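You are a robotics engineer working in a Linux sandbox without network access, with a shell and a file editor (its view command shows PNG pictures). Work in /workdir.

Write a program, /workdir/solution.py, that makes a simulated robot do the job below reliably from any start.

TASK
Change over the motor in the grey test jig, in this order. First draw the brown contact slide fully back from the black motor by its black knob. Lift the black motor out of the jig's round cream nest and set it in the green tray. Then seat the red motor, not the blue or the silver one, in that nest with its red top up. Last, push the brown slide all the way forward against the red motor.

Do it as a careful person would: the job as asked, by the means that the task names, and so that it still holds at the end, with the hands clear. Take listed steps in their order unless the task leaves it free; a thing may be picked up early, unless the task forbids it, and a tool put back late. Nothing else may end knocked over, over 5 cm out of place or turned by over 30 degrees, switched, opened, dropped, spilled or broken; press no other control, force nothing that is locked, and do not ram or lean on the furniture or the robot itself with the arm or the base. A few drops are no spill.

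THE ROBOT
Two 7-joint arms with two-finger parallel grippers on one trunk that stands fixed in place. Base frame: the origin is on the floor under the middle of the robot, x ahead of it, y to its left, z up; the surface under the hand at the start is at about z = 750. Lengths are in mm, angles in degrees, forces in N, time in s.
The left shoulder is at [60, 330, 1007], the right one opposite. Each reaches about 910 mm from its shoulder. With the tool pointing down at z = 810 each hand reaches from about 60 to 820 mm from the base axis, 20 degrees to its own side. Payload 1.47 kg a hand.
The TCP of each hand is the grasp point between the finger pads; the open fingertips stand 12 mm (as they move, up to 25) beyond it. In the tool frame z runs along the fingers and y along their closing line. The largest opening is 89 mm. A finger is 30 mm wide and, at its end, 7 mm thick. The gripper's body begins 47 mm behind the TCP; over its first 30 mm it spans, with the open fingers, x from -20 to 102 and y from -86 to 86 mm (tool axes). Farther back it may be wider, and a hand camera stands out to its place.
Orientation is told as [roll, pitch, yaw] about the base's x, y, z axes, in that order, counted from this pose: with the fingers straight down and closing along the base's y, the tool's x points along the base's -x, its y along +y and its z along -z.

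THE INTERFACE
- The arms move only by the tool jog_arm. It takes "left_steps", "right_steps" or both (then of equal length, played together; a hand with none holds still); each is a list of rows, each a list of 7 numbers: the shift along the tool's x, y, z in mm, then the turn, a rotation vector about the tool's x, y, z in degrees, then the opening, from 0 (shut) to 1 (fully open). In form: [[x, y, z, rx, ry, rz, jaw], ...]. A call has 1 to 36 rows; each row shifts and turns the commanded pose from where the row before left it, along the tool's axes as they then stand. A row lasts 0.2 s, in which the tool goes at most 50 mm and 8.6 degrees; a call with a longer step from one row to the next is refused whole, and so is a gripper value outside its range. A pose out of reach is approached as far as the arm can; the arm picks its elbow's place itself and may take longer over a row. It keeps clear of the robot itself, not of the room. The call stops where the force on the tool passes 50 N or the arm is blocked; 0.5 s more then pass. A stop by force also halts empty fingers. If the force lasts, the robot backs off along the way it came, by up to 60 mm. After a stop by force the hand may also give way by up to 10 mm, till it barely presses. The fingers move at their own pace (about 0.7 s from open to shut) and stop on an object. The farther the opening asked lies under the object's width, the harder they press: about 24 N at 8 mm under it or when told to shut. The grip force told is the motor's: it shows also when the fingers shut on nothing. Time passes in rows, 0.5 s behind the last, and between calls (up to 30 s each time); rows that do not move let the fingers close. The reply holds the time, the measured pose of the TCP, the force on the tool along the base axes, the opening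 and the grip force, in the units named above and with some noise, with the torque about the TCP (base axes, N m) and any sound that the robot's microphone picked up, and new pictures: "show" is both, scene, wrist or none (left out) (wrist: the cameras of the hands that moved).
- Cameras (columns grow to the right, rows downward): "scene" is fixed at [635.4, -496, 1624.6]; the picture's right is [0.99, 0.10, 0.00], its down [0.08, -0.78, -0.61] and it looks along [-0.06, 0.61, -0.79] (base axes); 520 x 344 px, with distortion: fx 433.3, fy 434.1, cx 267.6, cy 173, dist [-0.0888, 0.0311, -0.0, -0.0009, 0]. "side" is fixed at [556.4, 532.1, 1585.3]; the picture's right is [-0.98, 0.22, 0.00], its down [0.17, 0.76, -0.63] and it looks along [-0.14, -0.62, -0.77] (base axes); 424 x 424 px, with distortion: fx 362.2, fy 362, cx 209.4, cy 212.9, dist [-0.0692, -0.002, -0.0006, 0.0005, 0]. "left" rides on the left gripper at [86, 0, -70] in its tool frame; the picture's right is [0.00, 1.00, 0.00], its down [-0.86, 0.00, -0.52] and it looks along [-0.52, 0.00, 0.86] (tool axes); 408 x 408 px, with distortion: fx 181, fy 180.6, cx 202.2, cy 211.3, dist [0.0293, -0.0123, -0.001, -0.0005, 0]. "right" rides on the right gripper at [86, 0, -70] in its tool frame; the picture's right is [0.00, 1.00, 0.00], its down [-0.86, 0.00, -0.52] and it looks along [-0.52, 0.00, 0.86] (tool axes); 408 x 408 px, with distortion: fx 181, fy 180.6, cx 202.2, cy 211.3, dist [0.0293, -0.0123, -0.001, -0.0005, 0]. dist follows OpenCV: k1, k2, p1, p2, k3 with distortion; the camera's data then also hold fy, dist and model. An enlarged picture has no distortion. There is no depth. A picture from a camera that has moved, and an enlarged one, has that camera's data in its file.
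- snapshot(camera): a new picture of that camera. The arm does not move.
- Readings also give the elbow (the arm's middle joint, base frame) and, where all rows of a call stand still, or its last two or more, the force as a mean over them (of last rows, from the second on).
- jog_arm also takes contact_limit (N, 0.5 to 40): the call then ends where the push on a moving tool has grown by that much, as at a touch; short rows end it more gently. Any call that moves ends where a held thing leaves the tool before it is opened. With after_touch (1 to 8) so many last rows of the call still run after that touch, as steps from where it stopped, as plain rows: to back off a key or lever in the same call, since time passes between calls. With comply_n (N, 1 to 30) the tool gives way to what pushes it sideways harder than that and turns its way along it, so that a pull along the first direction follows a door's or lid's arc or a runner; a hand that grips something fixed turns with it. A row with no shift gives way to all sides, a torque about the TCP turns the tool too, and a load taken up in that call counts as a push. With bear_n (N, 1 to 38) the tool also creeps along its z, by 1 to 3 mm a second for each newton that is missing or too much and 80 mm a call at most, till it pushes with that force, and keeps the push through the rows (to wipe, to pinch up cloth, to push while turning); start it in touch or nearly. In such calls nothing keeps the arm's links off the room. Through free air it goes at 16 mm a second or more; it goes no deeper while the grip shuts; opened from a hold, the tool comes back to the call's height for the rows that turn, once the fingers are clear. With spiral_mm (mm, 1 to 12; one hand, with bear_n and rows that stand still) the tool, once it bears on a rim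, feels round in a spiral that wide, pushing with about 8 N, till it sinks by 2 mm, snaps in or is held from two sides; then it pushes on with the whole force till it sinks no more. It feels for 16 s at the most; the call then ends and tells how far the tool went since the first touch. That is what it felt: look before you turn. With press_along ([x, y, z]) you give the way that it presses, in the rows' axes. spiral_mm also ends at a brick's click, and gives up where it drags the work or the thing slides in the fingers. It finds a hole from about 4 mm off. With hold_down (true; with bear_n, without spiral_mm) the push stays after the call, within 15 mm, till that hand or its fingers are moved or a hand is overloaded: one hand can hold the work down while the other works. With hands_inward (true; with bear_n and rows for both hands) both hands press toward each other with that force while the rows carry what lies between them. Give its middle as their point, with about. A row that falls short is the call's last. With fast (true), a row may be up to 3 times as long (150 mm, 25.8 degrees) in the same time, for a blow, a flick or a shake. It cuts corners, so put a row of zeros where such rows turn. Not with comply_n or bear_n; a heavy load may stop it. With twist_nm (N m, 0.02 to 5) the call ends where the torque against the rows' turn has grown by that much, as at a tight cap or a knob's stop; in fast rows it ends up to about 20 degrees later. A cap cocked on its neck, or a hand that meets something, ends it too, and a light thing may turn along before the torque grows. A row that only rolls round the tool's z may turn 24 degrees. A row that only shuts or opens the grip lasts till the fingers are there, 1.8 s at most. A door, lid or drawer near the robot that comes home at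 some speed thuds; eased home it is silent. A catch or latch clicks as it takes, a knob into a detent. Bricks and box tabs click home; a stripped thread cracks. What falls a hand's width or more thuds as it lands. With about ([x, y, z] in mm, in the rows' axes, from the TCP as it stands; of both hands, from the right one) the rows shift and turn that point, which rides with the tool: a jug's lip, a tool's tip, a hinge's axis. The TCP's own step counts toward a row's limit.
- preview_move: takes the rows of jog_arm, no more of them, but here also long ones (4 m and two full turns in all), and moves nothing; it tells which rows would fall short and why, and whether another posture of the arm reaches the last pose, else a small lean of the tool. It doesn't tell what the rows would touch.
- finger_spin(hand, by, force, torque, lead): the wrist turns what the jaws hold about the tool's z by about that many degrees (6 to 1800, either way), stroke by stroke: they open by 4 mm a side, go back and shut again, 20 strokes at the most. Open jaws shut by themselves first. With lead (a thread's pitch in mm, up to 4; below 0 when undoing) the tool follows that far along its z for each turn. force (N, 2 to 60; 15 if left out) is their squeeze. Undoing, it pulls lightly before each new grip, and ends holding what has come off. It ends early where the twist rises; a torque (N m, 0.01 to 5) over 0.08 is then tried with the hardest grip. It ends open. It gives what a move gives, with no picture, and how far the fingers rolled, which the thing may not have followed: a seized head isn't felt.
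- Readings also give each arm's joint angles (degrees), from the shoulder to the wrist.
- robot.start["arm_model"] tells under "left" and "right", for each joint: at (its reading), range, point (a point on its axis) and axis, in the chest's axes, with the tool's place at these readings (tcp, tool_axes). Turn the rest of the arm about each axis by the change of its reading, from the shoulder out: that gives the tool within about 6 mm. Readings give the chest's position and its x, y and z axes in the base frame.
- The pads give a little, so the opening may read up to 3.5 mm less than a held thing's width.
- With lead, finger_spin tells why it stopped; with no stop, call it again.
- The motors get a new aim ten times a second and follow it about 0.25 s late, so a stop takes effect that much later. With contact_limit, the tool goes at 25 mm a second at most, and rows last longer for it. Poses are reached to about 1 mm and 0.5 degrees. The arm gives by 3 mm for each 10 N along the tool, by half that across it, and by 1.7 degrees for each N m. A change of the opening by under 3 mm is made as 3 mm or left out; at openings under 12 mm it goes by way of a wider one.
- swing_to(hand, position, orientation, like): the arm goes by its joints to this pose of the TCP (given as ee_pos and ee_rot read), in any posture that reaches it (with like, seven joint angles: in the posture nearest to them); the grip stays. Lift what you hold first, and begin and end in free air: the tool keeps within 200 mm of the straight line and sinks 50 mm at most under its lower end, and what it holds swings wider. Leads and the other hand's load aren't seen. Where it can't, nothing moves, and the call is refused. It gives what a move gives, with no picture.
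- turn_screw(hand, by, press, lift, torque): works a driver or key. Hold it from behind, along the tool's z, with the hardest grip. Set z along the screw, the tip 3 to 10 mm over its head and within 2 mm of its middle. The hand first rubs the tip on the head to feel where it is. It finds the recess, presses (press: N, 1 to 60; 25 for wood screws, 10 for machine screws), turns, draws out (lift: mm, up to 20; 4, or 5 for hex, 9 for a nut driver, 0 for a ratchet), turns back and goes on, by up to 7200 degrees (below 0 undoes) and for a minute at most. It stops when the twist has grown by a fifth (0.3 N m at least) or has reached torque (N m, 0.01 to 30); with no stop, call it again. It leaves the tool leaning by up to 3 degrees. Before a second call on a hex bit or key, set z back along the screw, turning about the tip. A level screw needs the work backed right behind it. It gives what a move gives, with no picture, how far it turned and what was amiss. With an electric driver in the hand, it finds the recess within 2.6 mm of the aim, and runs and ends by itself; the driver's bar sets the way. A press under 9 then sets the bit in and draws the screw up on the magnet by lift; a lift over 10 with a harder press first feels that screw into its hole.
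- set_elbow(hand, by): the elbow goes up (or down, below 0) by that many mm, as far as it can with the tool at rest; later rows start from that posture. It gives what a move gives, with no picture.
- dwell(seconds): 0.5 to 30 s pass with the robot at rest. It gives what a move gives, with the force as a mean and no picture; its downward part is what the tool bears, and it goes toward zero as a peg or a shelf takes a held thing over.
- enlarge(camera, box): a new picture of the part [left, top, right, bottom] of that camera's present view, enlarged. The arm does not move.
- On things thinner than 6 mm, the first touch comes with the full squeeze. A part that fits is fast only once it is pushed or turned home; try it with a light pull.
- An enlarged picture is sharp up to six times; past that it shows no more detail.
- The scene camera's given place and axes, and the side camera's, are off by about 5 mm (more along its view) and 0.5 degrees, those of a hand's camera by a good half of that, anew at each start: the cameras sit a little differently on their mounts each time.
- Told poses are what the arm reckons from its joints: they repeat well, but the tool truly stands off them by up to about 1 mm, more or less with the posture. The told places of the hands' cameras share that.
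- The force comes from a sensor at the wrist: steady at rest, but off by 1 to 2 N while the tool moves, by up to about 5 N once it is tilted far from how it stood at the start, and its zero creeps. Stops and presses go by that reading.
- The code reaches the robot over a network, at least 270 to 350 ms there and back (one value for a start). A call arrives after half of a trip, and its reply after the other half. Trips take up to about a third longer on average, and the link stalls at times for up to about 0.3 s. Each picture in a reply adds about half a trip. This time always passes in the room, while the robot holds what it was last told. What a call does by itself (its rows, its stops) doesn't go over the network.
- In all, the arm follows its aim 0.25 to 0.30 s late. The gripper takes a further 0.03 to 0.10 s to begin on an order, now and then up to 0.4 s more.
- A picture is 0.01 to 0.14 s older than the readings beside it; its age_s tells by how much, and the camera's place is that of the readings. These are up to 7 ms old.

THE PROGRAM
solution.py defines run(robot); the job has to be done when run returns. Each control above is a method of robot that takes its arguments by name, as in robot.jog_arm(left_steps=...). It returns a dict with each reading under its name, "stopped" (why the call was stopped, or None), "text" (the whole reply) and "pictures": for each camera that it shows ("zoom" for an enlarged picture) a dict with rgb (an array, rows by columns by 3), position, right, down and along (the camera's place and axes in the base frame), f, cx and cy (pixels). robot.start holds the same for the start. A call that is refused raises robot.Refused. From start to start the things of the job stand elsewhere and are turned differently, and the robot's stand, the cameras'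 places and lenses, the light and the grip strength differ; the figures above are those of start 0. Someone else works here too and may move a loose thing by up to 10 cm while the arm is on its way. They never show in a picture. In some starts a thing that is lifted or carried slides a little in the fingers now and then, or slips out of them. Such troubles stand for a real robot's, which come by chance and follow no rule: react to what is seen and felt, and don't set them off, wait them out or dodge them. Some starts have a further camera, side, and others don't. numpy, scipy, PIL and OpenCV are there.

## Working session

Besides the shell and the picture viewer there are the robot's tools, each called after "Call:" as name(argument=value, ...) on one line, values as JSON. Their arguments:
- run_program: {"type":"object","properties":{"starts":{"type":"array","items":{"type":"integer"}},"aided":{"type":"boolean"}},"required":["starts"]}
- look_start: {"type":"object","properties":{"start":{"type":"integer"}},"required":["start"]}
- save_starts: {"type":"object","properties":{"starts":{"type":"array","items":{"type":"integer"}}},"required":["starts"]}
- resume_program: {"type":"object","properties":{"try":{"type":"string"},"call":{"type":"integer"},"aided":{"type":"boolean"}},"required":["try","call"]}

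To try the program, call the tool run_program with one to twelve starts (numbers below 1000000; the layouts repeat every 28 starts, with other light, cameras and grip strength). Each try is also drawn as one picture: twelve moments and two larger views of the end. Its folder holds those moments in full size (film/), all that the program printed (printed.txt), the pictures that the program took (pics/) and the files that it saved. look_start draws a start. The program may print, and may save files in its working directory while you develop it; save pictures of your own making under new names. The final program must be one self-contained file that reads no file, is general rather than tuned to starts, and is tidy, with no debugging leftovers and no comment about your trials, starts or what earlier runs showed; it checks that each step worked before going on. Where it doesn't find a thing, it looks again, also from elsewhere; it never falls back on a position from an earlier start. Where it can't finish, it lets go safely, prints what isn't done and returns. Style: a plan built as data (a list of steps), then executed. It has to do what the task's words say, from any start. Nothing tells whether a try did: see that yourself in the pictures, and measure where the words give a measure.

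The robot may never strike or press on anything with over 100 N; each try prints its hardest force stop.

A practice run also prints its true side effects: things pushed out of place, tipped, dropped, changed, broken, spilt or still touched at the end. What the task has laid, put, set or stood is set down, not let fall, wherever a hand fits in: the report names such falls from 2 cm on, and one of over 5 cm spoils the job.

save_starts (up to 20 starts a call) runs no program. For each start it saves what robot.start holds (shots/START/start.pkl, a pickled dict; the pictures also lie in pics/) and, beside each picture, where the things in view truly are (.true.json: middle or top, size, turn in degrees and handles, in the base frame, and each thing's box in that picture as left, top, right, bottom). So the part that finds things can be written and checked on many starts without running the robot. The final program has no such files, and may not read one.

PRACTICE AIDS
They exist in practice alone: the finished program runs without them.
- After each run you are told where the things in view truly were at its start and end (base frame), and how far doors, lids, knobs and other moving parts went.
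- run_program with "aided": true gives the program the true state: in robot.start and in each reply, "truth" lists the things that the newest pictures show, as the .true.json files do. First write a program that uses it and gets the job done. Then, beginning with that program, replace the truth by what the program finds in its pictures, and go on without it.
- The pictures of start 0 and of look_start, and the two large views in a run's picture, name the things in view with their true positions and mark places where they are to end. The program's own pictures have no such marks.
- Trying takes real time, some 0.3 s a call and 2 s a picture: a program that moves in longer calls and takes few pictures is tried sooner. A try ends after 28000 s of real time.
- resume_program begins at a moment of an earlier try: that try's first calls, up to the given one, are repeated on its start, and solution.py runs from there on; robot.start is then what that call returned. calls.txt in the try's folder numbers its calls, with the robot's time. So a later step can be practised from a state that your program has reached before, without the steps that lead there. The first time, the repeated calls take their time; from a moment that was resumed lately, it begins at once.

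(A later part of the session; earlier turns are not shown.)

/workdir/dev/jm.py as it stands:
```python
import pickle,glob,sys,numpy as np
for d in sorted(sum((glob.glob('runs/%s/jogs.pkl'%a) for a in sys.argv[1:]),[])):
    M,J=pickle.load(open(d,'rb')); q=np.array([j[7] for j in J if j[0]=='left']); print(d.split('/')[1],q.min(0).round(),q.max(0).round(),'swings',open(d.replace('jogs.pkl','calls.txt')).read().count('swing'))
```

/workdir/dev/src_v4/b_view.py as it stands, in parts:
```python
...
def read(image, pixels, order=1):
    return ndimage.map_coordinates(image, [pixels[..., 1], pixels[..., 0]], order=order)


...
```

Call:
run_program(starts=[311,312,319,200,203,340], aided=true)

```text
start 311: the program ran to its end; ended at 399 s after 178 calls; force stops 0; side effects: none; picture: runs/030_start311/film.png
truly, at the start (base frame, mm): run test jig contact slide middle [565.0, -80.0, 815.0], slid to 36.0 (shut 0.0, open 36.0); nutless brushless motor middle [546.0, -30.0, 802.0], turned -90.0 degrees; tested motor tray top [807.0, 90.0, 754.0], turned 174.0 degrees; nutless brushless motor middle [416.0, 135.0, 758.0], turned -96.0 degrees; run test jig nest top [565.0, -30.0, 797.0], turned -90.0 degrees; spare test lead middle [767.0, -350.0, 1087.0], turned -90.0 degrees; spare test lead middle [767.0, -320.0, 1097.0], turned -90.0 degrees; spare test lead middle [767.0, -290.0, 1107.0], turned -90.0 degrees; spare test lead middle [767.0, -260.0, 1117.0], turned -90.0 degrees; spare test lead middle [767.0, -380.0, 1117.0], turned -90.0 degrees; spare test lead middle [767.0, -410.0, 1107.0], turned -90.0 degrees; spare test lead middle [767.0, -440.0, 1097.0], turned -90.0 degrees; spare test lead middle [767.0, -470.0, 1087.0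], turned -90.0 degrees; run test jig throttle dial middle [460.0, -190.0, 798.0], turned to 0.0 degrees (shut 0.0, open 150.0); spare test lead middle [767.0, -500.0, 1117.0], turned -90.0 degrees; motor rotor middle [435.0, 133.0, 774.0], turned to 0.0 degrees (shut 0.0, open 360.0)
truly, at the end (base frame, mm): run test jig contact slide middle [565.0, -80.0, 815.0], slid to 36.0 (shut 0.0, open 36.0); nutless brushless motor middle [807.0, 74.0, 759.0], turned 4.0 degrees; tested motor tray top [807.0, 90.0, 754.0], turned 174.0 degrees; nutless brushless motor middle [546.0, -29.0, 802.0], turned -92.0 degrees; run test jig nest top [565.0, -30.0, 797.0], turned -90.0 degrees; motor rotor middle [522.0, 192.0, 774.0], turned to 0.0 degrees (shut 0.0, open 360.0); untested motor tray middle [460.0, 162.0, 757.0], turned -90.0 degrees; nutless brushless motor middle [503.0, 192.0, 758.0], turned -91.0 degrees; motor rotor middle [524.0, 129.0, 774.0], turned to -0.0 degrees (shut 0.0, open 360.0); nutless brushless motor middle [505.0, 127.0, 758.0], turned -85.0 degrees; motor tray pack middle [508.0, 400.0, 715.0], turned -90.0 degrees; clip lead middle [382.0, -397.0, 729.0]; clip lead middle [371.0, -382.0, 726.0]; clip lead middle [362.0, -370.0, 725.0]; run test jig throttle dial middle [460.0, -190.0, 798.0], turned to 0.0 degrees (shut 0.0, open 150.0); motor rotor middle [565.0, -30.0, 817.0], turned to 2.8 degrees (shut 0.0, open 360.0)
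truly, parts that move: run test jig contact slide slides from 0 (shut) to 36 (open) mm: 36 at the start, -0 to 36 on the way, 36 at the end; run test jig throttle dial turns from 0 (shut) to 150 (open) degrees: 0 at the start, 0 to 0 on the way, 0 at the end; motor rotor turns from 0 (shut) to 360 (open) degrees: 0 at the start, 0 to 0 on the way, 0 at the end; motor rotor turns from 0 (shut) to 360 (open) degrees: 0 at the start, 0 to 0 on the way, 0 at the end; motor rotor turns from 0 (shut) to 360 (open) degrees: 0 at the start, 0 to 0 on the way, 0 at the end; motor rotor turns from 0 (shut) to 360 (open) degrees: 0 at the start, 0 to 0 on the way, -0 at the end; motor rotor turns from 0 (shut) to 360 (open) degrees: 0 at the start, 0 to 2.9 on the way, 2.8 at the end; motor rotor turns from 0 (shut) to 360 (open) degrees: 0.2 at the start, 0.2 to 0.2 on the way, 0.2 at the end
Done: find the jig
Done: draw the slide back
  practice drop edge
Done: set the black motor in the green tray
  practice drop any
  practice drop edge
Done: seat the red motor in the nest
Done: push the slide forward
Done: take the hands clear

start 312: the program ran to its end; ended at 457 s after 200 calls; force stops 0; side effects: none; picture: runs/030_start312/film.png
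truly, at the start (base frame, mm): run test jig contact slide middle [615.0, -80.0, 815.0], slid to 36.0 (shut 0.0, open 36.0); nutless brushless motor middle [596.0, -30.0, 802.0], turned -90.0 degrees; tested motor tray top [885.0, 92.0, 754.0], turned -39.0 degrees; nutless brushless motor middle [466.0, 135.0, 758.0], turned -96.0 degrees; run test jig nest top [615.0, -30.0, 797.0], turned -90.0 degrees; motor rotor middle [485.0, 133.0, 774.0], turned to 0.0 degrees (shut 0.0, open 360.0); run test jig throttle dial middle [510.0, -190.0, 798.0], turned to 0.0 degrees (shut 0.0, open 150.0); untested motor tray middle [510.0, 162.0, 757.0], turned -90.0 degrees; motor rotor middle [574.0, 129.0, 774.0], turned to 0.0 degrees (shut 0.0, open 360.0); motor rotor middle [572.0, 192.0, 774.0], turned to 0.0 degrees (shut 0.0, open 360.0); nutless brushless motor middle [555.0, 127.0, 758.0], turned -85.0 degrees; nutless brushless motor middle [553.0, 192.0, 758.0], turned -91.0 degrees; motor rotor middle [615.0, -30.0, 817.0], turned to 0.0 degrees (shut 0.0, open 360.0); motor tray pack middle [558.0, 400.0, 715.0], turned -90.0 degrees; clip lead middle [412.0, -370.0, 725.0]; spare test lead middle [817.0, -260.0, 1117.0], turned -90.0 degrees
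truly, at the end (base frame, mm): run test jig contact slide middle [615.0, -80.0, 815.0], slid to 36.0 (shut 0.0, open 36.0); nutless brushless motor middle [881.0, 77.0, 759.0], turned -10.0 degrees; tested motor tray top [885.0, 92.0, 754.0], turned -39.0 degrees; nutless brushless motor middle [597.0, -29.0, 802.0], turned -89.0 degrees; run test jig nest top [615.0, -30.0, 797.0], turned -90.0 degrees; untested motor tray middle [510.0, 162.0, 757.0], turned -90.0 degrees; motor rotor middle [572.0, 192.0, 774.0], turned to 0.0 degrees (shut 0.0, open 360.0); nutless brushless motor middle [553.0, 192.0, 758.0], turned -91.0 degrees; motor rotor middle [574.0, 129.0, 774.0], turned to 0.0 degrees (shut 0.0, open 360.0); nutless brushless motor middle [555.0, 127.0, 758.0], turned -85.0 degrees; motor tray pack middle [558.0, 400.0, 715.0], turned -90.0 degrees; clip lead middle [412.0, -370.0, 725.0]; clip lead middle [421.0, -382.0, 726.0]; clip lead middle [432.0, -397.0, 729.0]; run test jig throttle dial middle [510.0, -190.0, 798.0], turned to 0.0 degrees (shut 0.0, open 150.0); motor rotor middle [616.0, -29.0, 817.0], turned to -5.5 degrees (shut 0.0, open 360.0)
truly, parts that move: run test jig contact slide slides from 0 (shut) to 36 (open) mm: 36 at the start, -0 to 36 on the way, 36 at the end; motor rotor turns from 0 (shut) to 360 (open) degrees: 0 at the start, 0 to 0 on the way, 0 at the end; run test jig throttle dial turns from 0 (shut) to 150 (open) degrees: 0 at the start, 0 to 0 on the way, 0 at the end; motor rotor turns from 0 (shut) to 360 (open) degrees: 0 at the start, 0 to 0 on the way, 0 at the end; motor rotor turns from 0 (shut) to 360 (open) degrees: 0 at the start, 0 to 0 on the way, 0 at the end; motor rotor turns from 0 (shut)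 to 360 (open) degrees: 0 at the start, 0 to 0 on the way, 0 at the end; motor rotor turns from 0 (shut) to 360 (open) degrees: 0.5 at the start, -5.5 to 0.5 on the way, -5.5 at the end; motor rotor turns from 0 (shut) to 360 (open) degrees: 0.5 at the start, 0.5 to 0.5 on the way, 0.5 at the end
Done: find the jig
Done: draw the slide back
  practice drop edge
Done: set the black motor in the green tray
  practice drop any
  practice drop any
Done: seat the red motor in the nest
Done: push the slide forward
Done: take the hands clear

start 319: the program ran to its end; ended at 461 s after 203 calls; force stops 0; side effects: none; picture: runs/030_start319/film.png
truly, at the start (base frame, mm): run test jig contact slide middle [615.0, -80.0, 815.0], slid to 36.0 (shut 0.0, open 36.0); nutless brushless motor middle [596.0, -30.0, 802.0], turned -90.0 degrees; tested motor tray top [841.0, -58.0, 754.0], turned -20.0 degrees; nutless brushless motor middle [466.0, 135.0, 758.0], turned -96.0 degrees; run test jig nest top [615.0, -30.0, 797.0], turned -90.0 degrees; run test jig throttle dial middle [510.0, -190.0, 798.0], turned to 0.0 degrees (shut 0.0, open 150.0); motor rotor middle [485.0, 133.0, 774.0], turned to 0.0 degrees (shut 0.0, open 360.0); clip lead middle [412.0, -370.0, 725.0]; clip lead middle [421.0, -382.0, 726.0]; untested motor tray middle [510.0, 162.0, 757.0], turned -90.0 degrees; clip lead middle [432.0, -397.0, 729.0]; motor rotor middle [615.0, -30.0, 817.0], turned to 0.0 degrees (shut 0.0, open 360.0); motor rotor middle [572.0, 192.0, 774.0], turned to 0.0 degrees (shut 0.0, open 360.0); motor rotor middle [574.0, 129.0, 774.0], turned to 0.0 degrees (shut 0.0, open 360.0); nutless brushless motor middle [553.0, 192.0, 758.0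], turned -91.0 degrees; nutless brushless motor middle [555.0, 127.0, 758.0], turned -85.0 degrees
truly, at the end (base frame, mm): run test jig contact slide middle [615.0, -80.0, 815.0], slid to 36.0 (shut 0.0, open 36.0); nutless brushless motor middle [840.0, -8.0, 759.0], turned 111.0 degrees; tested motor tray top [841.0, -58.0, 754.0], turned -20.0 degrees; nutless brushless motor middle [597.0, -31.0, 802.0], turned -89.0 degrees; run test jig nest top [615.0, -30.0, 797.0], turned -90.0 degrees; untested motor tray middle [510.0, 162.0, 757.0], turned -90.0 degrees; motor rotor middle [572.0, 192.0, 774.0], turned to -0.0 degrees (shut 0.0, open 360.0); nutless brushless motor middle [553.0, 192.0, 758.0], turned -91.0 degrees; motor rotor middle [576.0, 131.0, 774.0], turned to -4.0 degrees (shut 0.0, open 360.0); nutless brushless motor middle [557.0, 131.0, 758.0], turned -88.0 degrees; motor tray pack middle [558.0, 400.0, 715.0], turned -90.0 degrees; clip lead middle [412.0, -370.0, 725.0]; clip lead middle [421.0, -382.0, 726.0]; clip lead middle [432.0, -397.0, 729.0]; run test jig throttle dial middle [510.0, -190.0, 798.0], turned to 0.0 degrees (shut 0.0, open 150.0); motor rotor middle [616.0, -31.0, 817.0], turned to -1.0 degrees (shut 0.0, open 360.0)
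truly, parts that move: run test jig contact slide slides from 0 (shut) to 36 (open) mm: 36 at the start, -0 to 36 on the way, 36 at the end; run test jig throttle dial turns from 0 (shut) to 150 (open) degrees: 0 at the start, 0 to 0 on the way, 0 at the end; motor rotor turns from 0 (shut) to 360 (open) degrees: 0 at the start, 0 to 0 on the way, 0 at the end; motor rotor turns from 0 (shut) to 360 (open) degrees: 0 at the start, 0 to 0 on the way, 0 at the end; motor rotor turns from 0 (shut) to 360 (open) degrees: 0 at the start, 0 to 0 on the way, -0 at the end; motor rotor turns from 0 (shut) to 360 (open) degrees: 0 at the start, 0 to 0 on the way, -0 at the end; motor rotor turns from 0 (shut) to 360 (open) degrees: 0 at the start, 0 to 0 on the way, 0 at the end; motor rotor turns from 0 (shut) to 360 (open) degrees: -0.4 at the start, -0.4 to -0.4 on the way, -0.4 at the end
Done: find the jig
Done: draw the slide back
  practice drop edge
Done: set the black motor in the green tray
  practice drop any
  practice drop any
Done: seat the red motor in the nest
Done: push the slide forward
Done: take the hands clear

start 200: the program ran to its end; ended at 408 s after 180 calls; force stops 0; side effects: none; picture: runs/030_start200/film.png
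truly, at the start (base frame, mm): run test jig contact slide middle [615.0, -80.0, 815.0], slid to 36.0 (shut 0.0, open 36.0); nutless brushless motor middle [596.0, -30.0, 802.0], turned -90.0 degrees; tested motor tray top [885.0, 92.0, 754.0], turned -39.0 degrees; nutless brushless motor middle [466.0, 135.0, 758.0], turned -96.0 degrees; run test jig nest top [615.0, -30.0, 797.0], turned -90.0 degrees; run test jig throttle dial middle [510.0, -190.0, 798.0], turned to 0.0 degrees (shut 0.0, open 150.0); motor rotor middle [485.0, 133.0, 774.0], turned to 0.0 degrees (shut 0.0, open 360.0); motor rotor middle [615.0, -30.0, 817.0], turned to 0.0 degrees (shut 0.0, open 360.0); untested motor tray middle [510.0, 162.0, 757.0], turned -90.0 degrees; motor rotor middle [574.0, 129.0, 774.0], turned to 0.0 degrees (shut 0.0, open 360.0); motor rotor middle [572.0, 192.0, 774.0], turned to 0.0 degrees (shut 0.0, open 360.0); nutless brushless motor middle [555.0, 127.0, 758.0], turned -85.0 degrees; nutless brushless motor middle [553.0, 192.0, 758.0], turned -91.0 degrees; clip lead middle [412.0, -370.0, 725.0]; clip lead middle [421.0, -382.0, 726.0]; clip lead middle [432.0, -397.0, 729.0]
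truly, at the end (base frame, mm): run test jig contact slide middle [615.0, -80.0, 815.0], slid to 36.0 (shut 0.0, open 36.0); nutless brushless motor middle [866.0, 88.0, 759.0], turned -72.0 degrees; tested motor tray top [885.0, 92.0, 754.0], turned -39.0 degrees; nutless brushless motor middle [597.0, -30.0, 802.0], turned -90.0 degrees; run test jig nest top [615.0, -30.0, 797.0], turned -90.0 degrees; untested motor tray middle [510.0, 162.0, 757.0], turned -90.0 degrees; motor rotor middle [572.0, 192.0, 774.0], turned to -0.0 degrees (shut 0.0, open 360.0); nutless brushless motor middle [553.0, 192.0, 758.0], turned -91.0 degrees; motor rotor middle [574.0, 130.0, 774.0], turned to -3.9 degrees (shut 0.0, open 360.0); nutless brushless motor middle [555.0, 129.0, 758.0], turned -85.0 degrees; motor tray pack middle [558.0, 400.0, 715.0], turned -90.0 degrees; clip lead middle [412.0, -370.0, 725.0]; clip lead middle [421.0, -382.0, 726.0]; clip lead middle [432.0, -397.0, 729.0]; run test jig throttle dial middle [510.0, -190.0, 798.0], turned to 0.0 degrees (shut 0.0, open 150.0); motor rotor middle [616.0, -30.0, 817.0], turned to 2.2 degrees (shut 0.0, open 360.0)
truly, parts that move: run test jig contact slide slides from 0 (shut) to 36 (open) mm: 36 at the start, -0 to 36 on the way, 36 at the end; run test jig throttle dial turns from 0 (shut) to 150 (open) degrees: 0 at the start, 0 to 0 on the way, 0 at the end; motor rotor turns from 0 (shut) to 360 (open) degrees: 0 at the start, 0 to 0 on the way, 0 at the end; motor rotor turns from 0 (shut) to 360 (open) degrees: 0 at the start, 0 to 0 on the way, 0 at the end; motor rotor turns from 0 (shut) to 360 (open) degrees: 0 at the start, 0 to 0 on the way, -0 at the end; motor rotor turns from 0 (shut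) to 360 (open) degrees: 0 at the start, 0 to 0 on the way, -0 at the end; motor rotor turns from 0 (shut) to 360 (open) degrees: 0.2 at the start, 0.2 to 0.2 on the way, 0.2 at the end; motor rotor turns from 0 (shut) to 360 (open) degrees: 0.4 at the start, 0.4 to 0.4 on the way, 0.4 at the end
Done: find the jig
Done: draw the slide back
  practice drop edge
Done: set the black motor in the green tray
  practice drop tilt
  practice drop edge
Done: seat the red motor in the nest
Done: push the slide forward
Done: take the hands clear

start 203: the program ran to its end; ended at 454 s after 206 calls; force stops 0; side effects: none; picture: runs/030_start203/film.png
truly, at the start (base frame, mm): run test jig contact slide middle [565.0, -30.0, 815.0], slid to 36.0 (shut 0.0, open 36.0); nutless brushless motor middle [546.0, 20.0, 802.0], turned -90.0 degrees; tested motor tray top [835.0, 175.0, 754.0], turned 0.0 degrees; nutless brushless motor middle [416.0, 185.0, 758.0], turned -96.0 degrees; run test jig nest top [565.0, 20.0, 797.0], turned -90.0 degrees; run test jig throttle dial middle [460.0, -140.0, 798.0], turned to 0.0 degrees (shut 0.0, open 150.0); motor rotor middle [435.0, 183.0, 774.0], turned to 0.0 degrees (shut 0.0, open 360.0); motor rotor middle [522.0, 242.0, 774.0], turned to 0.0 degrees (shut 0.0, open 360.0); motor rotor middle [524.0, 179.0, 774.0], turned to 0.0 degrees (shut 0.0, open 360.0); untested motor tray middle [460.0, 212.0, 757.0], turned -90.0 degrees; nutless brushless motor middle [503.0, 242.0, 758.0], turned -91.0 degrees; nutless brushless motor middle [505.0, 177.0, 758.0], turned -85.0 degrees; motor rotor middle [565.0, 20.0, 817.0], turned to 0.0 degrees (shut 0.0, open 360.0); motor tray pack middle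 [508.0, 450.0, 715.0], turned -90.0 degrees; clip lead middle [362.0, -320.0, 725.0]; spare test lead middle [767.0, -210.0, 1117.0], turned -90.0 degrees
truly, at the end (base frame, mm): run test jig contact slide middle [565.0, -30.0, 815.0], slid to 36.0 (shut 0.0, open 36.0); nutless brushless motor middle [851.0, 167.0, 759.0], turned 38.0 degrees; tested motor tray top [835.0, 175.0, 754.0], turned 0.0 degrees; nutless brushless motor middle [547.0, 19.0, 802.0], turned -89.0 degrees; run test jig nest top [565.0, 20.0, 797.0], turned -90.0 degrees; untested motor tray middle [460.0, 212.0, 757.0], turned -90.0 degrees; motor rotor middle [522.0, 242.0, 774.0], turned to -0.0 degrees (shut 0.0, open 360.0); motor rotor middle [524.0, 179.0, 774.0], turned to -0.0 degrees (shut 0.0, open 360.0); nutless brushless motor middle [503.0, 242.0, 758.0], turned -91.0 degrees; nutless brushless motor middle [505.0, 177.0, 758.0], turned -84.0 degrees; clip lead middle [382.0, -347.0, 729.0]; clip lead middle [371.0, -332.0, 726.0]; motor tray pack middle [508.0, 450.0, 715.0], turned -90.0 degrees; motor rotor middle [566.0, 19.0, 817.0], turned to -5.1 degrees (shut 0.0, open 360.0); clip lead middle [362.0, -320.0, 725.0]; run test jig throttle dial middle [460.0, -140.0, 798.0], turned to 0.0 degrees (shut 0.0, open 150.0)
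truly, parts that move: run test jig contact slide slides from 0 (shut) to 36 (open) mm: 36 at the start, -0 to 36 on the way, 36 at the end; run test jig throttle dial turns from 0 (shut) to 150 (open) degrees: 0 at the start, 0 to 0 on the way, 0 at the end; motor rotor turns from 0 (shut) to 360 (open) degrees: 0 at the start, 0 to 0 on the way, 0 at the end; motor rotor turns from 0 (shut) to 360 (open) degrees: 0 at the start, 0 to 0 on the way, -0 at the end; motor rotor turns from 0 (shut) to 360 (open) degrees: 0 at the start, 0 to 0 on the way, -0 at the end; motor rotor turns from 0 (shut) to 360 (open) degrees: 0 at the start, 0 to 0 on the way, -0 at the end; motor rotor turns from 0 (shut) to 360 (open) degrees: -0 at the start, -0 to -0 on the way, -0 at the end; motor rotor turns from 0 (shut) to 360 (open) degrees: -0 at the start, -0 to -0 on the way, -0 at the end
Done: find the jig
Done: draw the slide back
  practice drop edge
Done: set the black motor in the green tray
  practice drop tilt
  practice drop edge
Done: seat the red motor in the nest
Done: push the slide forward
Done: take the hands clear

start 340: the program ran to its end; ended at 480 s after 202 calls; force stops 0; side effects: none; picture: runs/030_start340/film.png
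truly, at the start (base frame, mm): run test jig contact slide middle [615.0, -80.0, 815.0], slid to 36.0 (shut 0.0, open 36.0); nutless brushless motor middle [596.0, -30.0, 802.0], turned -90.0 degrees; tested motor tray top [885.0, 92.0, 754.0], turned -39.0 degrees; nutless brushless motor middle [466.0, 135.0, 758.0], turned -96.0 degrees; run test jig nest top [615.0, -30.0, 797.0], turned -90.0 degrees; run test jig throttle dial middle [510.0, -190.0, 798.0], turned to 0.0 degrees (shut 0.0, open 150.0); motor rotor middle [485.0, 133.0, 774.0], turned to 0.0 degrees (shut 0.0, open 360.0); untested motor tray middle [510.0, 162.0, 757.0], turned -90.0 degrees; motor rotor middle [572.0, 192.0, 774.0], turned to 0.0 degrees (shut 0.0, open 360.0); motor rotor middle [574.0, 129.0, 774.0], turned to 0.0 degrees (shut 0.0, open 360.0); nutless brushless motor middle [553.0, 192.0, 758.0], turned -91.0 degrees; nutless brushless motor middle [555.0, 127.0, 758.0], turned -85.0 degrees; motor rotor middle [615.0, -30.0, 817.0], turned to 0.0 degrees (shut 0.0, open 360.0); clip lead middle [412.0, -370.0, 725.0]; clip lead middle [421.0, -382.0, 726.0]; clip lead middle [432.0, -397.0, 729.0]
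truly, at the end (base frame, mm): run test jig contact slide middle [615.0, -80.0, 815.0], slid to 36.0 (shut 0.0, open 36.0); nutless brushless motor middle [857.0, 132.0, 759.0], turned -172.0 degrees; tested motor tray top [885.0, 92.0, 754.0], turned -39.0 degrees; nutless brushless motor middle [596.0, -26.0, 802.0], turned -103.0 degrees; run test jig nest top [615.0, -30.0, 797.0], turned -90.0 degrees; untested motor tray middle [510.0, 162.0, 757.0], turned -90.0 degrees; motor rotor middle [572.0, 192.0, 774.0], turned to 0.0 degrees (shut 0.0, open 360.0); nutless brushless motor middle [553.0, 192.0, 758.0], turned -91.0 degrees; motor rotor middle [574.0, 129.0, 774.0], turned to 0.0 degrees (shut 0.0, open 360.0); nutless brushless motor middle [555.0, 127.0, 758.0], turned -84.0 degrees; motor tray pack middle [558.0, 400.0, 715.0], turned -90.0 degrees; clip lead middle [412.0, -370.0, 725.0]; clip lead middle [421.0, -382.0, 726.0]; clip lead middle [432.0, -397.0, 729.0]; run test jig throttle dial middle [510.0, -190.0, 798.0], turned to 0.0 degrees (shut 0.0, open 150.0); motor rotor middle [615.0, -30.0, 817.0], turned to 3.3 degrees (shut 0.0, open 360.0)
truly, parts that move: run test jig contact slide slides from 0 (shut) to 36 (open) mm: 36 at the start, -0 to 36 on the way, 36 at the end; run test jig throttle dial turns from 0 (shut) to 150 (open) degrees: 0 at the start, 0 to 0 on the way, 0 at the end; motor rotor turns from 0 (shut) to 360 (open) degrees: 0 at the start, 0 to 0 on the way, 0 at the end; motor rotor turns from 0 (shut) to 360 (open) degrees: 0 at the start, 0 to 0 on the way, 0 at the end; motor rotor turns from 0 (shut) to 360 (open) degrees: 0 at the start, 0 to 0 on the way, 0 at the end; motor rotor turns from 0 (shut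) to 360 (open) degrees: 0 at the start, 0 to 3.3 on the way, 3.3 at the end; motor rotor turns from 0 (shut) to 360 (open) degrees: 0.4 at the start, 0.4 to 0.4 on the way, 0.4 at the end; motor rotor turns from 0 (shut) to 360 (open) degrees: 0.4 at the start, 0.4 to 0.4 on the way, 0.4 at the end
Done: find the jig
Done: draw the slide back
  practice drop edge
Done: set the black motor in the green tray
  practice drop edge
  the fingers met something beside the red motor
  the fingers met something beside the red motor
Done: seat the red motor in the nest
Done: push the slide forward
Done: take the hands clear
```

```bash
cd /workdir && ./build.sh && python - <<'E'
import ast,re,collections
s=open('solution.py').read(); t=ast.parse(s)
words=collections.Counter(re.findall(r'[A-Za-z_]\w*',s))
names=set()
for n in ast.walk(t):
    if isinstance(n,(ast.FunctionDef,ast.ClassDef)): names.add(n.name)
    elif isinstance(n,ast.Name) and isinstance(n.ctx,ast.Store): names.add(n.id)
    elif isinstance(n,ast.alias): names.add(n.asname or n.name)
    elif isinstance(n,ast.Attribute) and isinstance(n.ctx,ast.Store): names.add(n.attr)
print('unused',[n for n in names if words[n]<2])
print('long',[i for i,l in enumerate(s.split('\n')) if len(l)>120], 'lines',s.count('\n'))
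print([l for l in s.split('\n') if re.search(r'open\(|pickle|truth|trial|debug|TODO',l)])
E
cat src/b_view.py; python dev/jm.py '030*' | tail -12
```

```text
unused []
long [] lines 1363
['    def misses(trial):', '        shapes = model(trial)']

# ---------------------------------------------------------------- pictures

class Camera:
    """The left hand's camera: its place on the tool and its mounting error."""

    def __init__(self, picture, tool):
        self.on_tool = tool.inverse().then(self.told(picture))
        self.error = np.zeros(6)

    @staticmethod
    def told(picture):
        axes = np.array([picture["right"], picture["down"], picture["along"]], float).T
        return Frame(np.array(picture["position"], float), axes)

    def mount(self):
        return Frame(self.error[:3], turned(self.error[3:]))


def ramp(value, low, high):
    return np.clip((value - low) / (high - low), 0.0, 1.0)


# How much a pixel looks like each thing, from about 0 to about 1.
LOOKS = {
    "black": lambda r, g, b: np.exp(-np.maximum(g, b) / 70.0),
    "grey": lambda r, g, b: np.exp(-r / 110.0),
    "red": lambda r, g, b: ramp((r - g - 2.0 * np.maximum(g - b, 0.0)) / (r + 25.0), 0.05, 0.55),
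    "blue": lambda r, g, b: ramp((b - np.maximum(r, g)) / (b + 25.0), 0.05, 0.45),
    "silver": lambda r, g, b: ramp(np.minimum(r, b), 50.0, 170.0),
    "brown": lambda r, g, b: ramp((r - b) / (r + 25.0), 0.0, 0.55),
    "cream": lambda r, g, b: 0.7 * np.log(r + g + 20.0) + 4.0 * (np.minimum(r, g) - b) / (g + 25.0),
    "green": lambda r, g, b: ramp((g - 0.35 * r - 0.65 * b) / (g + 8.0), 0.1, 0.4),
}


class View:
    """One picture of the hand's camera."""

    def __init__(self, picture, camera, gap):
        self.camera, self.told = camera, Camera.told(picture)
        self.rgb = cv2.GaussianBlur(np.asarray(picture["rgb"], np.float32), (0, 0), 0.8)
        self.f = np.array([picture["f"], picture.get("fy", picture["f"])])
        self.centre = np.array([picture["cx"], picture["cy"]])
        self.dist = np.asarray(picture.get("dist", np.zeros(5)), float)
        self.looks = {}
        tool = self.told.then(camera.on_tool.inverse())
        self.free = 1 - self.cover([tool.world(part.reshape(-1, 3)) for part in hand_parts(gap)[:5]],
                                   0.035 * self.f[0])

    @property
    def eye(self):
        return self.told.then(self.camera.mount())

    def project(self, points):
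        q = self.eye.local(points)
        depth = np.maximum(q[..., 2], 1.0)
        x, y = q[..., 0] / depth, q[..., 1] / depth
        k1, k2, p1, p2, k3 = self.dist
        r2 = np.minimum(x * x + y * y, 3.0)
        k = 1.0 + r2 * (k1 + r2 * (k2 + r2 * k3))
        return np.stack([x * k + 2 * p1 * x * y + p2 * (r2 + 2 * x * x),
                         y * k + 2 * p2 * x * y + p1 * (r2 + 2 * y * y)], -1) * self.f + self.centre

    def scale(self, point):
        """Pixels to the millimetre at a point."""
        return self.f[0] / max(self.eye.local(point)[2], 1.0)

    def look(self, name):
        if name not in self.looks:
            self.looks[name] = LOOKS[name](*np.moveaxis(self.rgb, -1, 0)).astype(np.float32)
        return self.looks[name]

    def cover(self, shapes, margin):
        """1 where these convex shapes are, with a margin in pixels."""
        mask = np.zeros(self.rgb.shape[:2], np.uint8)
        for shape in shapes:
            hull = cv2.convexHull(np.clip(self.project(shape), -9000, 9000).round().astype(np.int32))
            cv2.fillConvexPoly(mask, hull, 1)
            cv2.polylines(mask, [hull], True, 1, 2 * int(margin) + 1)
        return mask

    def sample(self, name, points):
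        """A look's value at points in the room, and whether each of them is in sight."""
        pixels = self.project(points)
        return read(self.look(name), pixels), read(self.free, pixels, 0) > 0


def read(image, pixels, order=1):
    return ndimage.map_coordinates(image, [pixels[..., 1], pixels[..., 0]], order=order)


def plan_grid(centre, half, step):
    """A level square of points about a centre."""
    ticks = np.arange(-half, half + step / 2, step)
    x, y = np.meshgrid(ticks, ticks, indexing="ij")
    return np.stack([x, y, np.zeros_like(x)], -1) + centre


# ---------------------------------------------------------------- outline fitting

@dataclass
class Part:
    """A convex shape in the room. With no look it only hides the parts listed before it.

    Its outline counts only above a height, and, if it is facing some way, only from that side.
    """
    points: np.ndarray
    look: str = None
    above: float = -np.inf
    facing: np.ndarray = None

    def shows_in(self, view):
        return self.facing is None or angle_between(self.facing, view.eye.p - self.points.mean(0)) < 92.0


@dataclass
class Edges:
    """Picture edges found along a part's outline; mix makes outline points of the part's points."""
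    view: View
    part: int
    mix: np.ndarray
    normals: np.ndarray
    pixels: np.ndarray
    scale: float
    searched: int

    def misses(self, parts):
        at = self.view.project(self.mix @ parts[self.part].points)
        return ((at - self.pixels) * self.normals).sum(1) / self.scale


def outline(view, points, count):
    """Evenly spaced points on a convex shape's outline, as mixes of its own, and the outward normals there."""
    pixels = view.project(points)
    hull = cv2.convexHull(pixels.astype(np.float32), returnPoints=False).ravel()
    after = np.roll(hull, -1)
    sides = pixels[after] - pixels[hull]
    lengths = np.linalg.norm(sides, axis=1) + 1e-9
    ends = np.cumsum(lengths)
    along = (np.arange(count) + 0.5) / count * ends[-1]
    side = np.searchsorted(ends, along)
    share = (ends[side] - along) / lengths[side]
    mix = np.zeros((count, len(pixels)))
    mix[np.arange(count), hull[side]] = share
    mix[np.arange(count), after[side]] += 1.0 - share
    normals = sides[side][:, ::-1] * [1.0, -1.0] / lengths[side, None]
    return mix, normals * np.sign(((mix @ pixels - pixels.mean(0)) * normals).sum(1))[:, None]


class EdgeMap:
    """A view's edges of one look, for trying an outline at many places at once."""

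    def __init__(self, view, look, origin, places):
        scale = view.scale(origin)
        rise = np.gradient(cv2.GaussianBlur(view.look(look), (0, 0), scale), 1.0 / scale)
        fall = -(rise[1] + 1j * rise[0]) * view.free
        self.view, self.size = view, np.array(fall.shape[::-1])
        self.fall = np.pad(fall / (np.abs(fall) + 0.03), [(n, n) for n in fall.shape]).astype(np.complex64).ravel()
        self.shifts = self.index(np.clip(view.project(places) - view.project(origin), -self.size, self.size))

    def index(self, pixels):
        return pixels.round().astype(int) @ [1, 3 * self.size[0]]

    def support(self, points):
        """How well the edges bear out a shape's outline, with the origin moved to each place."""
        mix, normals = outline(self.view, points, 32)
        at = self.index(np.clip(self.view.project(mix @ points), 0, self.size - 1) + self.size)
        along = self.fall[self.shifts[:, None] + at] * (normals @ [1.0, -1j]).astype(np.complex64)
        return np.maximum(along.real - np.abs(along.imag), 0.0).mean(1)


def find_edges(view, parts, index, reach, count=64):
    """Search across a part's outline, reach mm either way, for where its look ends."""
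    part = parts[index]
    mix, normals = outline(view, part.points, count)
    points = mix @ part.points
    at, scale = view.project(points), view.scale(part.points.mean(0))
    free = view.free & ~view.cover([p.points for p in parts[index + 1:] if p.shows_in(view)], 1.0 + scale)
    seen = (read(free, at, 0) > 0) & (points[:, 2] > part.above) & part.shows_in(view)
    span = np.clip(reach * scale, 2.0, 60.0)
    offsets = np.linspace(-span, span, 2 * int(4 * span) + 1)
    probes = at[:, None] + offsets[:, None] * normals[:, None]
    inner, outer = probes - 1.2 * normals[:, None], probes + 1.2 * normals[:, None]
    fall = read(view.look(part.look), inner) - read(view.look(part.look), outer)
    fall *= read(view.free, inner, 0) * read(view.free, outer, 0)
    best = (fall * (1.0 - 0.5 * (offsets / span) ** 2)).argmax(1)
    found = seen & (fall[np.arange(count), best] > 0.06)
    return Edges(view, index, mix[found], normals[found], probes[np.arange(count), best][found],
                 scale, int(seen.sum()))


def fit_outlines(views, model, spread, reaches):
    """Adjust the numbers of model(numbers), from zero, till its parts' outlines lie on edges.

    spread tells how far each number may be expected to move. Returns the numbers
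    and the share of the outlines that the pictures bear out.
    """
    spread = np.asarray(spread, float)
    numbers = np.zeros(len(spread))

    def misses(trial):
        shapes = model(trial)
        return np.concatenate([e.misses(shapes) for e in edges])

    for reach in reaches:
        parts = model(numbers)
        edges = [find_edges(view, parts, i, reach) for view in views
                 for i, part in enumerate(parts) if part.look]
        miss = misses(numbers)
        slopes = np.stack([misses(numbers + nudge) - miss for nudge in np.diag(spread) / 100], 1) * 100
        slack, change = reach / 4, np.zeros(len(spread))
        for width in (3.0, 2.0, 1.0, 1.0):
            weight = 0.25 / (slack ** 2 + ((miss + slopes @ change) / width) ** 2)
            change = -np.linalg.solve(slopes.T * weight @ slopes + np.eye(len(spread)),
                                      slopes.T @ (weight * miss) + numbers / spread)
        numbers = numbers + change * spread
    parts = model(numbers)
    hits = sum((np.abs(e.misses(parts)) < max(0.8, 1.5 / e.scale)).sum() for e in edges)
    return numbers, hits / max(sum(e.searched for e in edges), 16 * len(views))

030_start200 [ -19.  -33.  -41.   52.  -42.  -16. -154.] [ 72.  72.  40. 134.  72.  82. 136.] swings 0
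030_start203 [  -4.  -27.  -60.   49.  -33.  -56. -164.] [ 78.  67.  26. 163.  76.  79. 109.] swings 0
030_start311 [   7.  -29.  -53.   23.  -49.  -14. -155.] [ 84.  75.  26. 148.  83. 106.  90.] swings 0
030_start312 [ -13.  -30.  -47.   32.  -55.  -17. -149.] [ 68.  72.  40. 135.  64. 109. 133.] swings 0
030_start319 [ -19.  -30.  -42.   44.  -52.  -49. -154.] [ 67.  72.  50. 151.  73.  86. 140.] swings 0
030_start340 [   4.  -29.  -39.   31.  -37.  -50. -156.] [ 71.  70.  21. 151.  76.  96. 140.] swings 0
```

Call:
run_program(starts=[11200,12043,13164,14005,15128,16252,17093,18214,19335,20176,21298,22139])

```text
start 11200: the program ran to its end; ended at 245 s after 109 calls; force stops 0; side effects: none; picture: runs/031_start11200/film.png
truly, at the start (base frame, mm): run test jig contact slide middle [515.0, -80.0, 815.0], slid to 36.0 (shut 0.0, open 36.0); nutless brushless motor middle [496.0, -30.0, 802.0], turned -90.0 degrees; tested motor tray top [755.0, -6.0, 754.0], turned -79.0 degrees; nutless brushless motor middle [366.0, 135.0, 758.0], turned -96.0 degrees; run test jig nest top [515.0, -30.0, 797.0], turned -90.0 degrees; motor rotor middle [385.0, 133.0, 774.0], turned to 0.0 degrees (shut 0.0, open 360.0); run test jig throttle dial middle [410.0, -190.0, 798.0], turned to 0.0 degrees (shut 0.0, open 150.0); motor rotor middle [474.0, 129.0, 774.0], turned to 0.0 degrees (shut 0.0, open 360.0); motor rotor middle [515.0, -30.0, 817.0], turned to 0.0 degrees (shut 0.0, open 360.0); spare test lead middle [717.0, -260.0, 1117.0], turned -90.0 degrees; spare test lead middle [717.0, -290.0, 1107.0], turned -90.0 degrees; untested motor tray middle [410.0, 162.0, 757.0], turned -90.0 degrees; motor rotor middle [472.0, 192.0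, 774.0], turned to 0.0 degrees (shut 0.0, open 360.0); nutless brushless motor middle [455.0, 127.0, 758.0], turned -85.0 degrees; spare test lead middle [717.0, -320.0, 1097.0], turned -90.0 degrees; nutless brushless motor middle [453.0, 192.0, 758.0], turned -91.0 degrees
truly, at the end (base frame, mm): run test jig contact slide middle [515.0, -80.0, 815.0], slid to 36.0 (shut 0.0, open 36.0); nutless brushless motor middle [734.0, -6.0, 759.0], turned -81.0 degrees; tested motor tray top [755.0, -6.0, 754.0], turned -79.0 degrees; nutless brushless motor middle [496.0, -30.0, 802.0], turned -91.0 degrees; run test jig nest top [515.0, -30.0, 797.0], turned -90.0 degrees; motor rotor middle [472.0, 192.0, 774.0], turned to 0.0 degrees (shut 0.0, open 360.0); nutless brushless motor middle [453.0, 192.0, 758.0], turned -91.0 degrees; untested motor tray middle [410.0, 162.0, 757.0], turned -90.0 degrees; motor rotor middle [474.0, 129.0, 774.0], turned to 0.0 degrees (shut 0.0, open 360.0); nutless brushless motor middle [455.0, 127.0, 758.0], turned -85.0 degrees; motor tray pack middle [458.0, 400.0, 715.0], turned -90.0 degrees; clip lead middle [332.0, -397.0, 729.0]; clip lead middle [321.0, -382.0, 726.0]; run test jig throttle dial middle [410.0, -190.0, 798.0], turned to 0.0 degrees (shut 0.0, open 150.0); clip lead middle [312.0, -370.0, 725.0]; motor rotor middle [515.0, -31.0, 817.0], turned to 1.4 degrees (shut 0.0, open 360.0)
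truly, parts that move: run test jig contact slide slides from 0 (shut) to 36 (open) mm: 36 at the start, -0 to 36 on the way, 36 at the end; motor rotor turns from 0 (shut) to 360 (open) degrees: 0 at the start, 0 to 0.1 on the way, 0.1 at the end; run test jig throttle dial turns from 0 (shut) to 150 (open) degrees: 0 at the start, 0 to 0 on the way, 0 at the end; motor rotor turns from 0 (shut) to 360 (open) degrees: 0 at the start, 0 to 0 on the way, 0 at the end; motor rotor turns from 0 (shut) to 360 (open) degrees: 0 at the start, 0 to 0 on the way, 0 at the end; motor rotor turns from 0 (shut) to 360 (open) degrees: 0 at the start, 0 to 0 on the way, 0 at the end; motor rotor turns from 0 (shut) to 360 (open) degrees: 0 at the start, 0 to 1.4 on the way, 1.4 at the end; motor rotor turns from 0 (shut) to 360 (open) degrees: 0.2 at the start, 0.2 to 0.2 on the way, 0.2 at the end
Done: find the jig
Done: draw the slide back
Done: set the black motor in the green tray
Done: seat the red motor in the nest
Done: push the slide forward
Done: take the hands clear

start 12043: the program ran to its end; ended at 244 s after 105 calls; force stops 0; side effects: none; picture: runs/031_start12043/film.png
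truly, at the start (base frame, mm): run test jig contact slide middle [565.0, -80.0, 815.0], slid to 36.0 (shut 0.0, open 36.0); nutless brushless motor middle [546.0, -30.0, 802.0], turned -90.0 degrees; tested motor tray top [807.0, 90.0, 754.0], turned 174.0 degrees; nutless brushless motor middle [416.0, 135.0, 758.0], turned -96.0 degrees; run test jig nest top [565.0, -30.0, 797.0], turned -90.0 degrees; run test jig throttle dial middle [460.0, -190.0, 798.0], turned to 0.0 degrees (shut 0.0, open 150.0); motor rotor middle [435.0, 133.0, 774.0], turned to 0.0 degrees (shut 0.0, open 360.0); motor rotor middle [522.0, 192.0, 774.0], turned to 0.0 degrees (shut 0.0, open 360.0); motor rotor middle [524.0, 129.0, 774.0], turned to 0.0 degrees (shut 0.0, open 360.0); motor rotor middle [565.0, -30.0, 817.0], turned to 0.0 degrees (shut 0.0, open 360.0); untested motor tray middle [460.0, 162.0, 757.0], turned -90.0 degrees; nutless brushless motor middle [503.0, 192.0, 758.0], turned -91.0 degrees; nutless brushless motor middle [505.0, 127.0, 758.0], turned -85.0 degrees; spare test lead middle [767.0, -260.0, 1117.0], turned -90.0 degrees; spare test lead middle [767.0, -290.0, 1107.0], turned -90.0 degrees; clip lead middle [362.0, -370.0, 725.0]
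truly, at the end (base frame, mm): run test jig contact slide middle [565.0, -80.0, 815.0], slid to 36.0 (shut 0.0, open 36.0); nutless brushless motor middle [792.0, 86.0, 759.0], turned -71.0 degrees; tested motor tray top [807.0, 90.0, 754.0], turned 174.0 degrees; nutless brushless motor middle [547.0, -31.0, 802.0], turned -92.0 degrees; run test jig nest top [565.0, -30.0, 797.0], turned -90.0 degrees; motor rotor middle [522.0, 192.0, 774.0], turned to 0.0 degrees (shut 0.0, open 360.0); untested motor tray middle [460.0, 162.0, 757.0], turned -90.0 degrees; nutless brushless motor middle [503.0, 192.0, 758.0], turned -91.0 degrees; motor rotor middle [524.0, 129.0, 774.0], turned to 0.0 degrees (shut 0.0, open 360.0); nutless brushless motor middle [505.0, 127.0, 758.0], turned -85.0 degrees; motor tray pack middle [508.0, 400.0, 715.0], turned -90.0 degrees; clip lead middle [382.0, -397.0, 729.0]; clip lead middle [371.0, -382.0, 726.0]; clip lead middle [362.0, -370.0, 725.0]; run test jig throttle dial middle [460.0, -190.0, 798.0], turned to 0.0 degrees (shut 0.0, open 150.0); motor rotor middle [566.0, -31.0, 817.0], turned to 0.6 degrees (shut 0.0, open 360.0)
truly, parts that move: run test jig contact slide slides from 0 (shut) to 36 (open) mm: 36 at the start, -0 to 36 on the way, 36 at the end; run test jig throttle dial turns from 0 (shut) to 150 (open) degrees: 0 at the start, 0 to 0 on the way, 0 at the end; motor rotor turns from 0 (shut) to 360 (open) degrees: 0 at the start, 0 to 0 on the way, 0 at the end; motor rotor turns from 0 (shut) to 360 (open) degrees: 0 at the start, 0 to 0 on the way, 0 at the end; motor rotor turns from 0 (shut) to 360 (open) degrees: 0 at the start, 0 to 0 on the way, 0 at the end; motor rotor turns from 0 (shut) to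 360 (open) degrees: 0 at the start, 0 to 0 on the way, 0 at the end; motor rotor turns from 0 (shut) to 360 (open) degrees: 0.1 at the start, 0.1 to 0.1 on the way, 0.1 at the end; motor rotor turns from 0 (shut) to 360 (open) degrees: 0.1 at the start, 0.1 to 0.1 on the way, 0.1 at the end
Done: find the jig
Done: draw the slide back
Done: set the black motor in the green tray
Done: seat the red motor in the nest
Done: push the slide forward
Done: take the hands clear

start 13164: the program ran to its end; ended at 261 s after 112 calls; force stops 0; side effects: none; picture: runs/031_start13164/film.png
truly, at the start (base frame, mm): run test jig contact slide middle [615.0, -80.0, 815.0], slid to 36.0 (shut 0.0, open 36.0); nutless brushless motor middle [596.0, -30.0, 802.0], turned -90.0 degrees; tested motor tray top [885.0, 92.0, 754.0], turned -38.0 degrees; nutless brushless motor middle [466.0, 135.0, 758.0], turned -96.0 degrees; run test jig nest top [615.0, -30.0, 797.0], turned -90.0 degrees; motor rotor middle [485.0, 133.0, 774.0], turned to 0.0 degrees (shut 0.0, open 360.0); motor rotor middle [572.0, 192.0, 774.0], turned to 0.0 degrees (shut 0.0, open 360.0); untested motor tray middle [510.0, 162.0, 757.0], turned -90.0 degrees; nutless brushless motor middle [553.0, 192.0, 758.0], turned -91.0 degrees; motor rotor middle [574.0, 129.0, 774.0], turned to 0.0 degrees (shut 0.0, open 360.0); nutless brushless motor middle [555.0, 127.0, 758.0], turned -84.0 degrees; motor tray pack middle [558.0, 400.0, 715.0], turned -90.0 degrees; run test jig throttle dial middle [510.0, -190.0, 798.0], turned to 0.0 degrees (shut 0.0, open 150.0); motor rotor middle [615.0, -30.0, 817.0], turned to 0.0 degrees (shut 0.0, open 360.0); clip lead middle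 [412.0, -369.0, 725.0]; clip lead middle [421.0, -382.0, 726.0]
truly, at the end (base frame, mm): run test jig contact slide middle [615.0, -80.0, 815.0], slid to 36.0 (shut 0.0, open 36.0); nutless brushless motor middle [864.0, 86.0, 759.0], turned -72.0 degrees; tested motor tray top [885.0, 92.0, 754.0], turned -38.0 degrees; nutless brushless motor middle [597.0, -29.0, 802.0], turned -91.0 degrees; run test jig nest top [615.0, -30.0, 797.0], turned -90.0 degrees; untested motor tray middle [510.0, 162.0, 757.0], turned -90.0 degrees; motor rotor middle [572.0, 192.0, 774.0], turned to 0.0 degrees (shut 0.0, open 360.0); nutless brushless motor middle [553.0, 192.0, 758.0], turned -91.0 degrees; motor rotor middle [574.0, 129.0, 774.0], turned to 0.0 degrees (shut 0.0, open 360.0); nutless brushless motor middle [555.0, 127.0, 758.0], turned -84.0 degrees; motor tray pack middle [558.0, 400.0, 715.0], turned -90.0 degrees; clip lead middle [412.0, -369.0, 725.0]; clip lead middle [421.0, -382.0, 726.0]; clip lead middle [432.0, -396.0, 729.0]; run test jig throttle dial middle [510.0, -190.0, 798.0], turned to 0.0 degrees (shut 0.0, open 150.0); motor rotor middle [616.0, -30.0, 817.0], turned to -0.2 degrees (shut 0.0, open 360.0)
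truly, parts that move: run test jig contact slide slides from 0 (shut) to 36 (open) mm: 36 at the start, -0 to 36 on the way, 36 at the end; motor rotor turns from 0 (shut) to 360 (open) degrees: 0 at the start, 0 to 0 on the way, 0 at the end; motor rotor turns from 0 (shut) to 360 (open) degrees: 0 at the start, 0 to 0 on the way, 0 at the end; motor rotor turns from 0 (shut) to 360 (open) degrees: 0 at the start, 0 to 0 on the way, 0 at the end; run test jig throttle dial turns from 0 (shut) to 150 (open) degrees: 0 at the start, 0 to 0 on the way, 0 at the end; motor rotor turns from 0 (shut) to 360 (open) degrees: 0 at the start, 0 to 0 on the way, 0 at the end; motor rotor turns from 0 (shut) to 360 (open) degrees: 0.2 at the start, 0.2 to 0.2 on the way, 0.2 at the end; motor rotor turns from 0 (shut) to 360 (open) degrees: 0.2 at the start, 0.2 to 0.2 on the way, 0.2 at the end
Done: find the jig
Done: draw the slide back
Done: set the black motor in the green tray
Done: seat the red motor in the nest
Done: push the slide forward
Done: take the hands clear

start 14005: the program ran to its end; ended at 488 s after 201 calls; force stops 0; side effects: none; picture: runs/031_start14005/film.png
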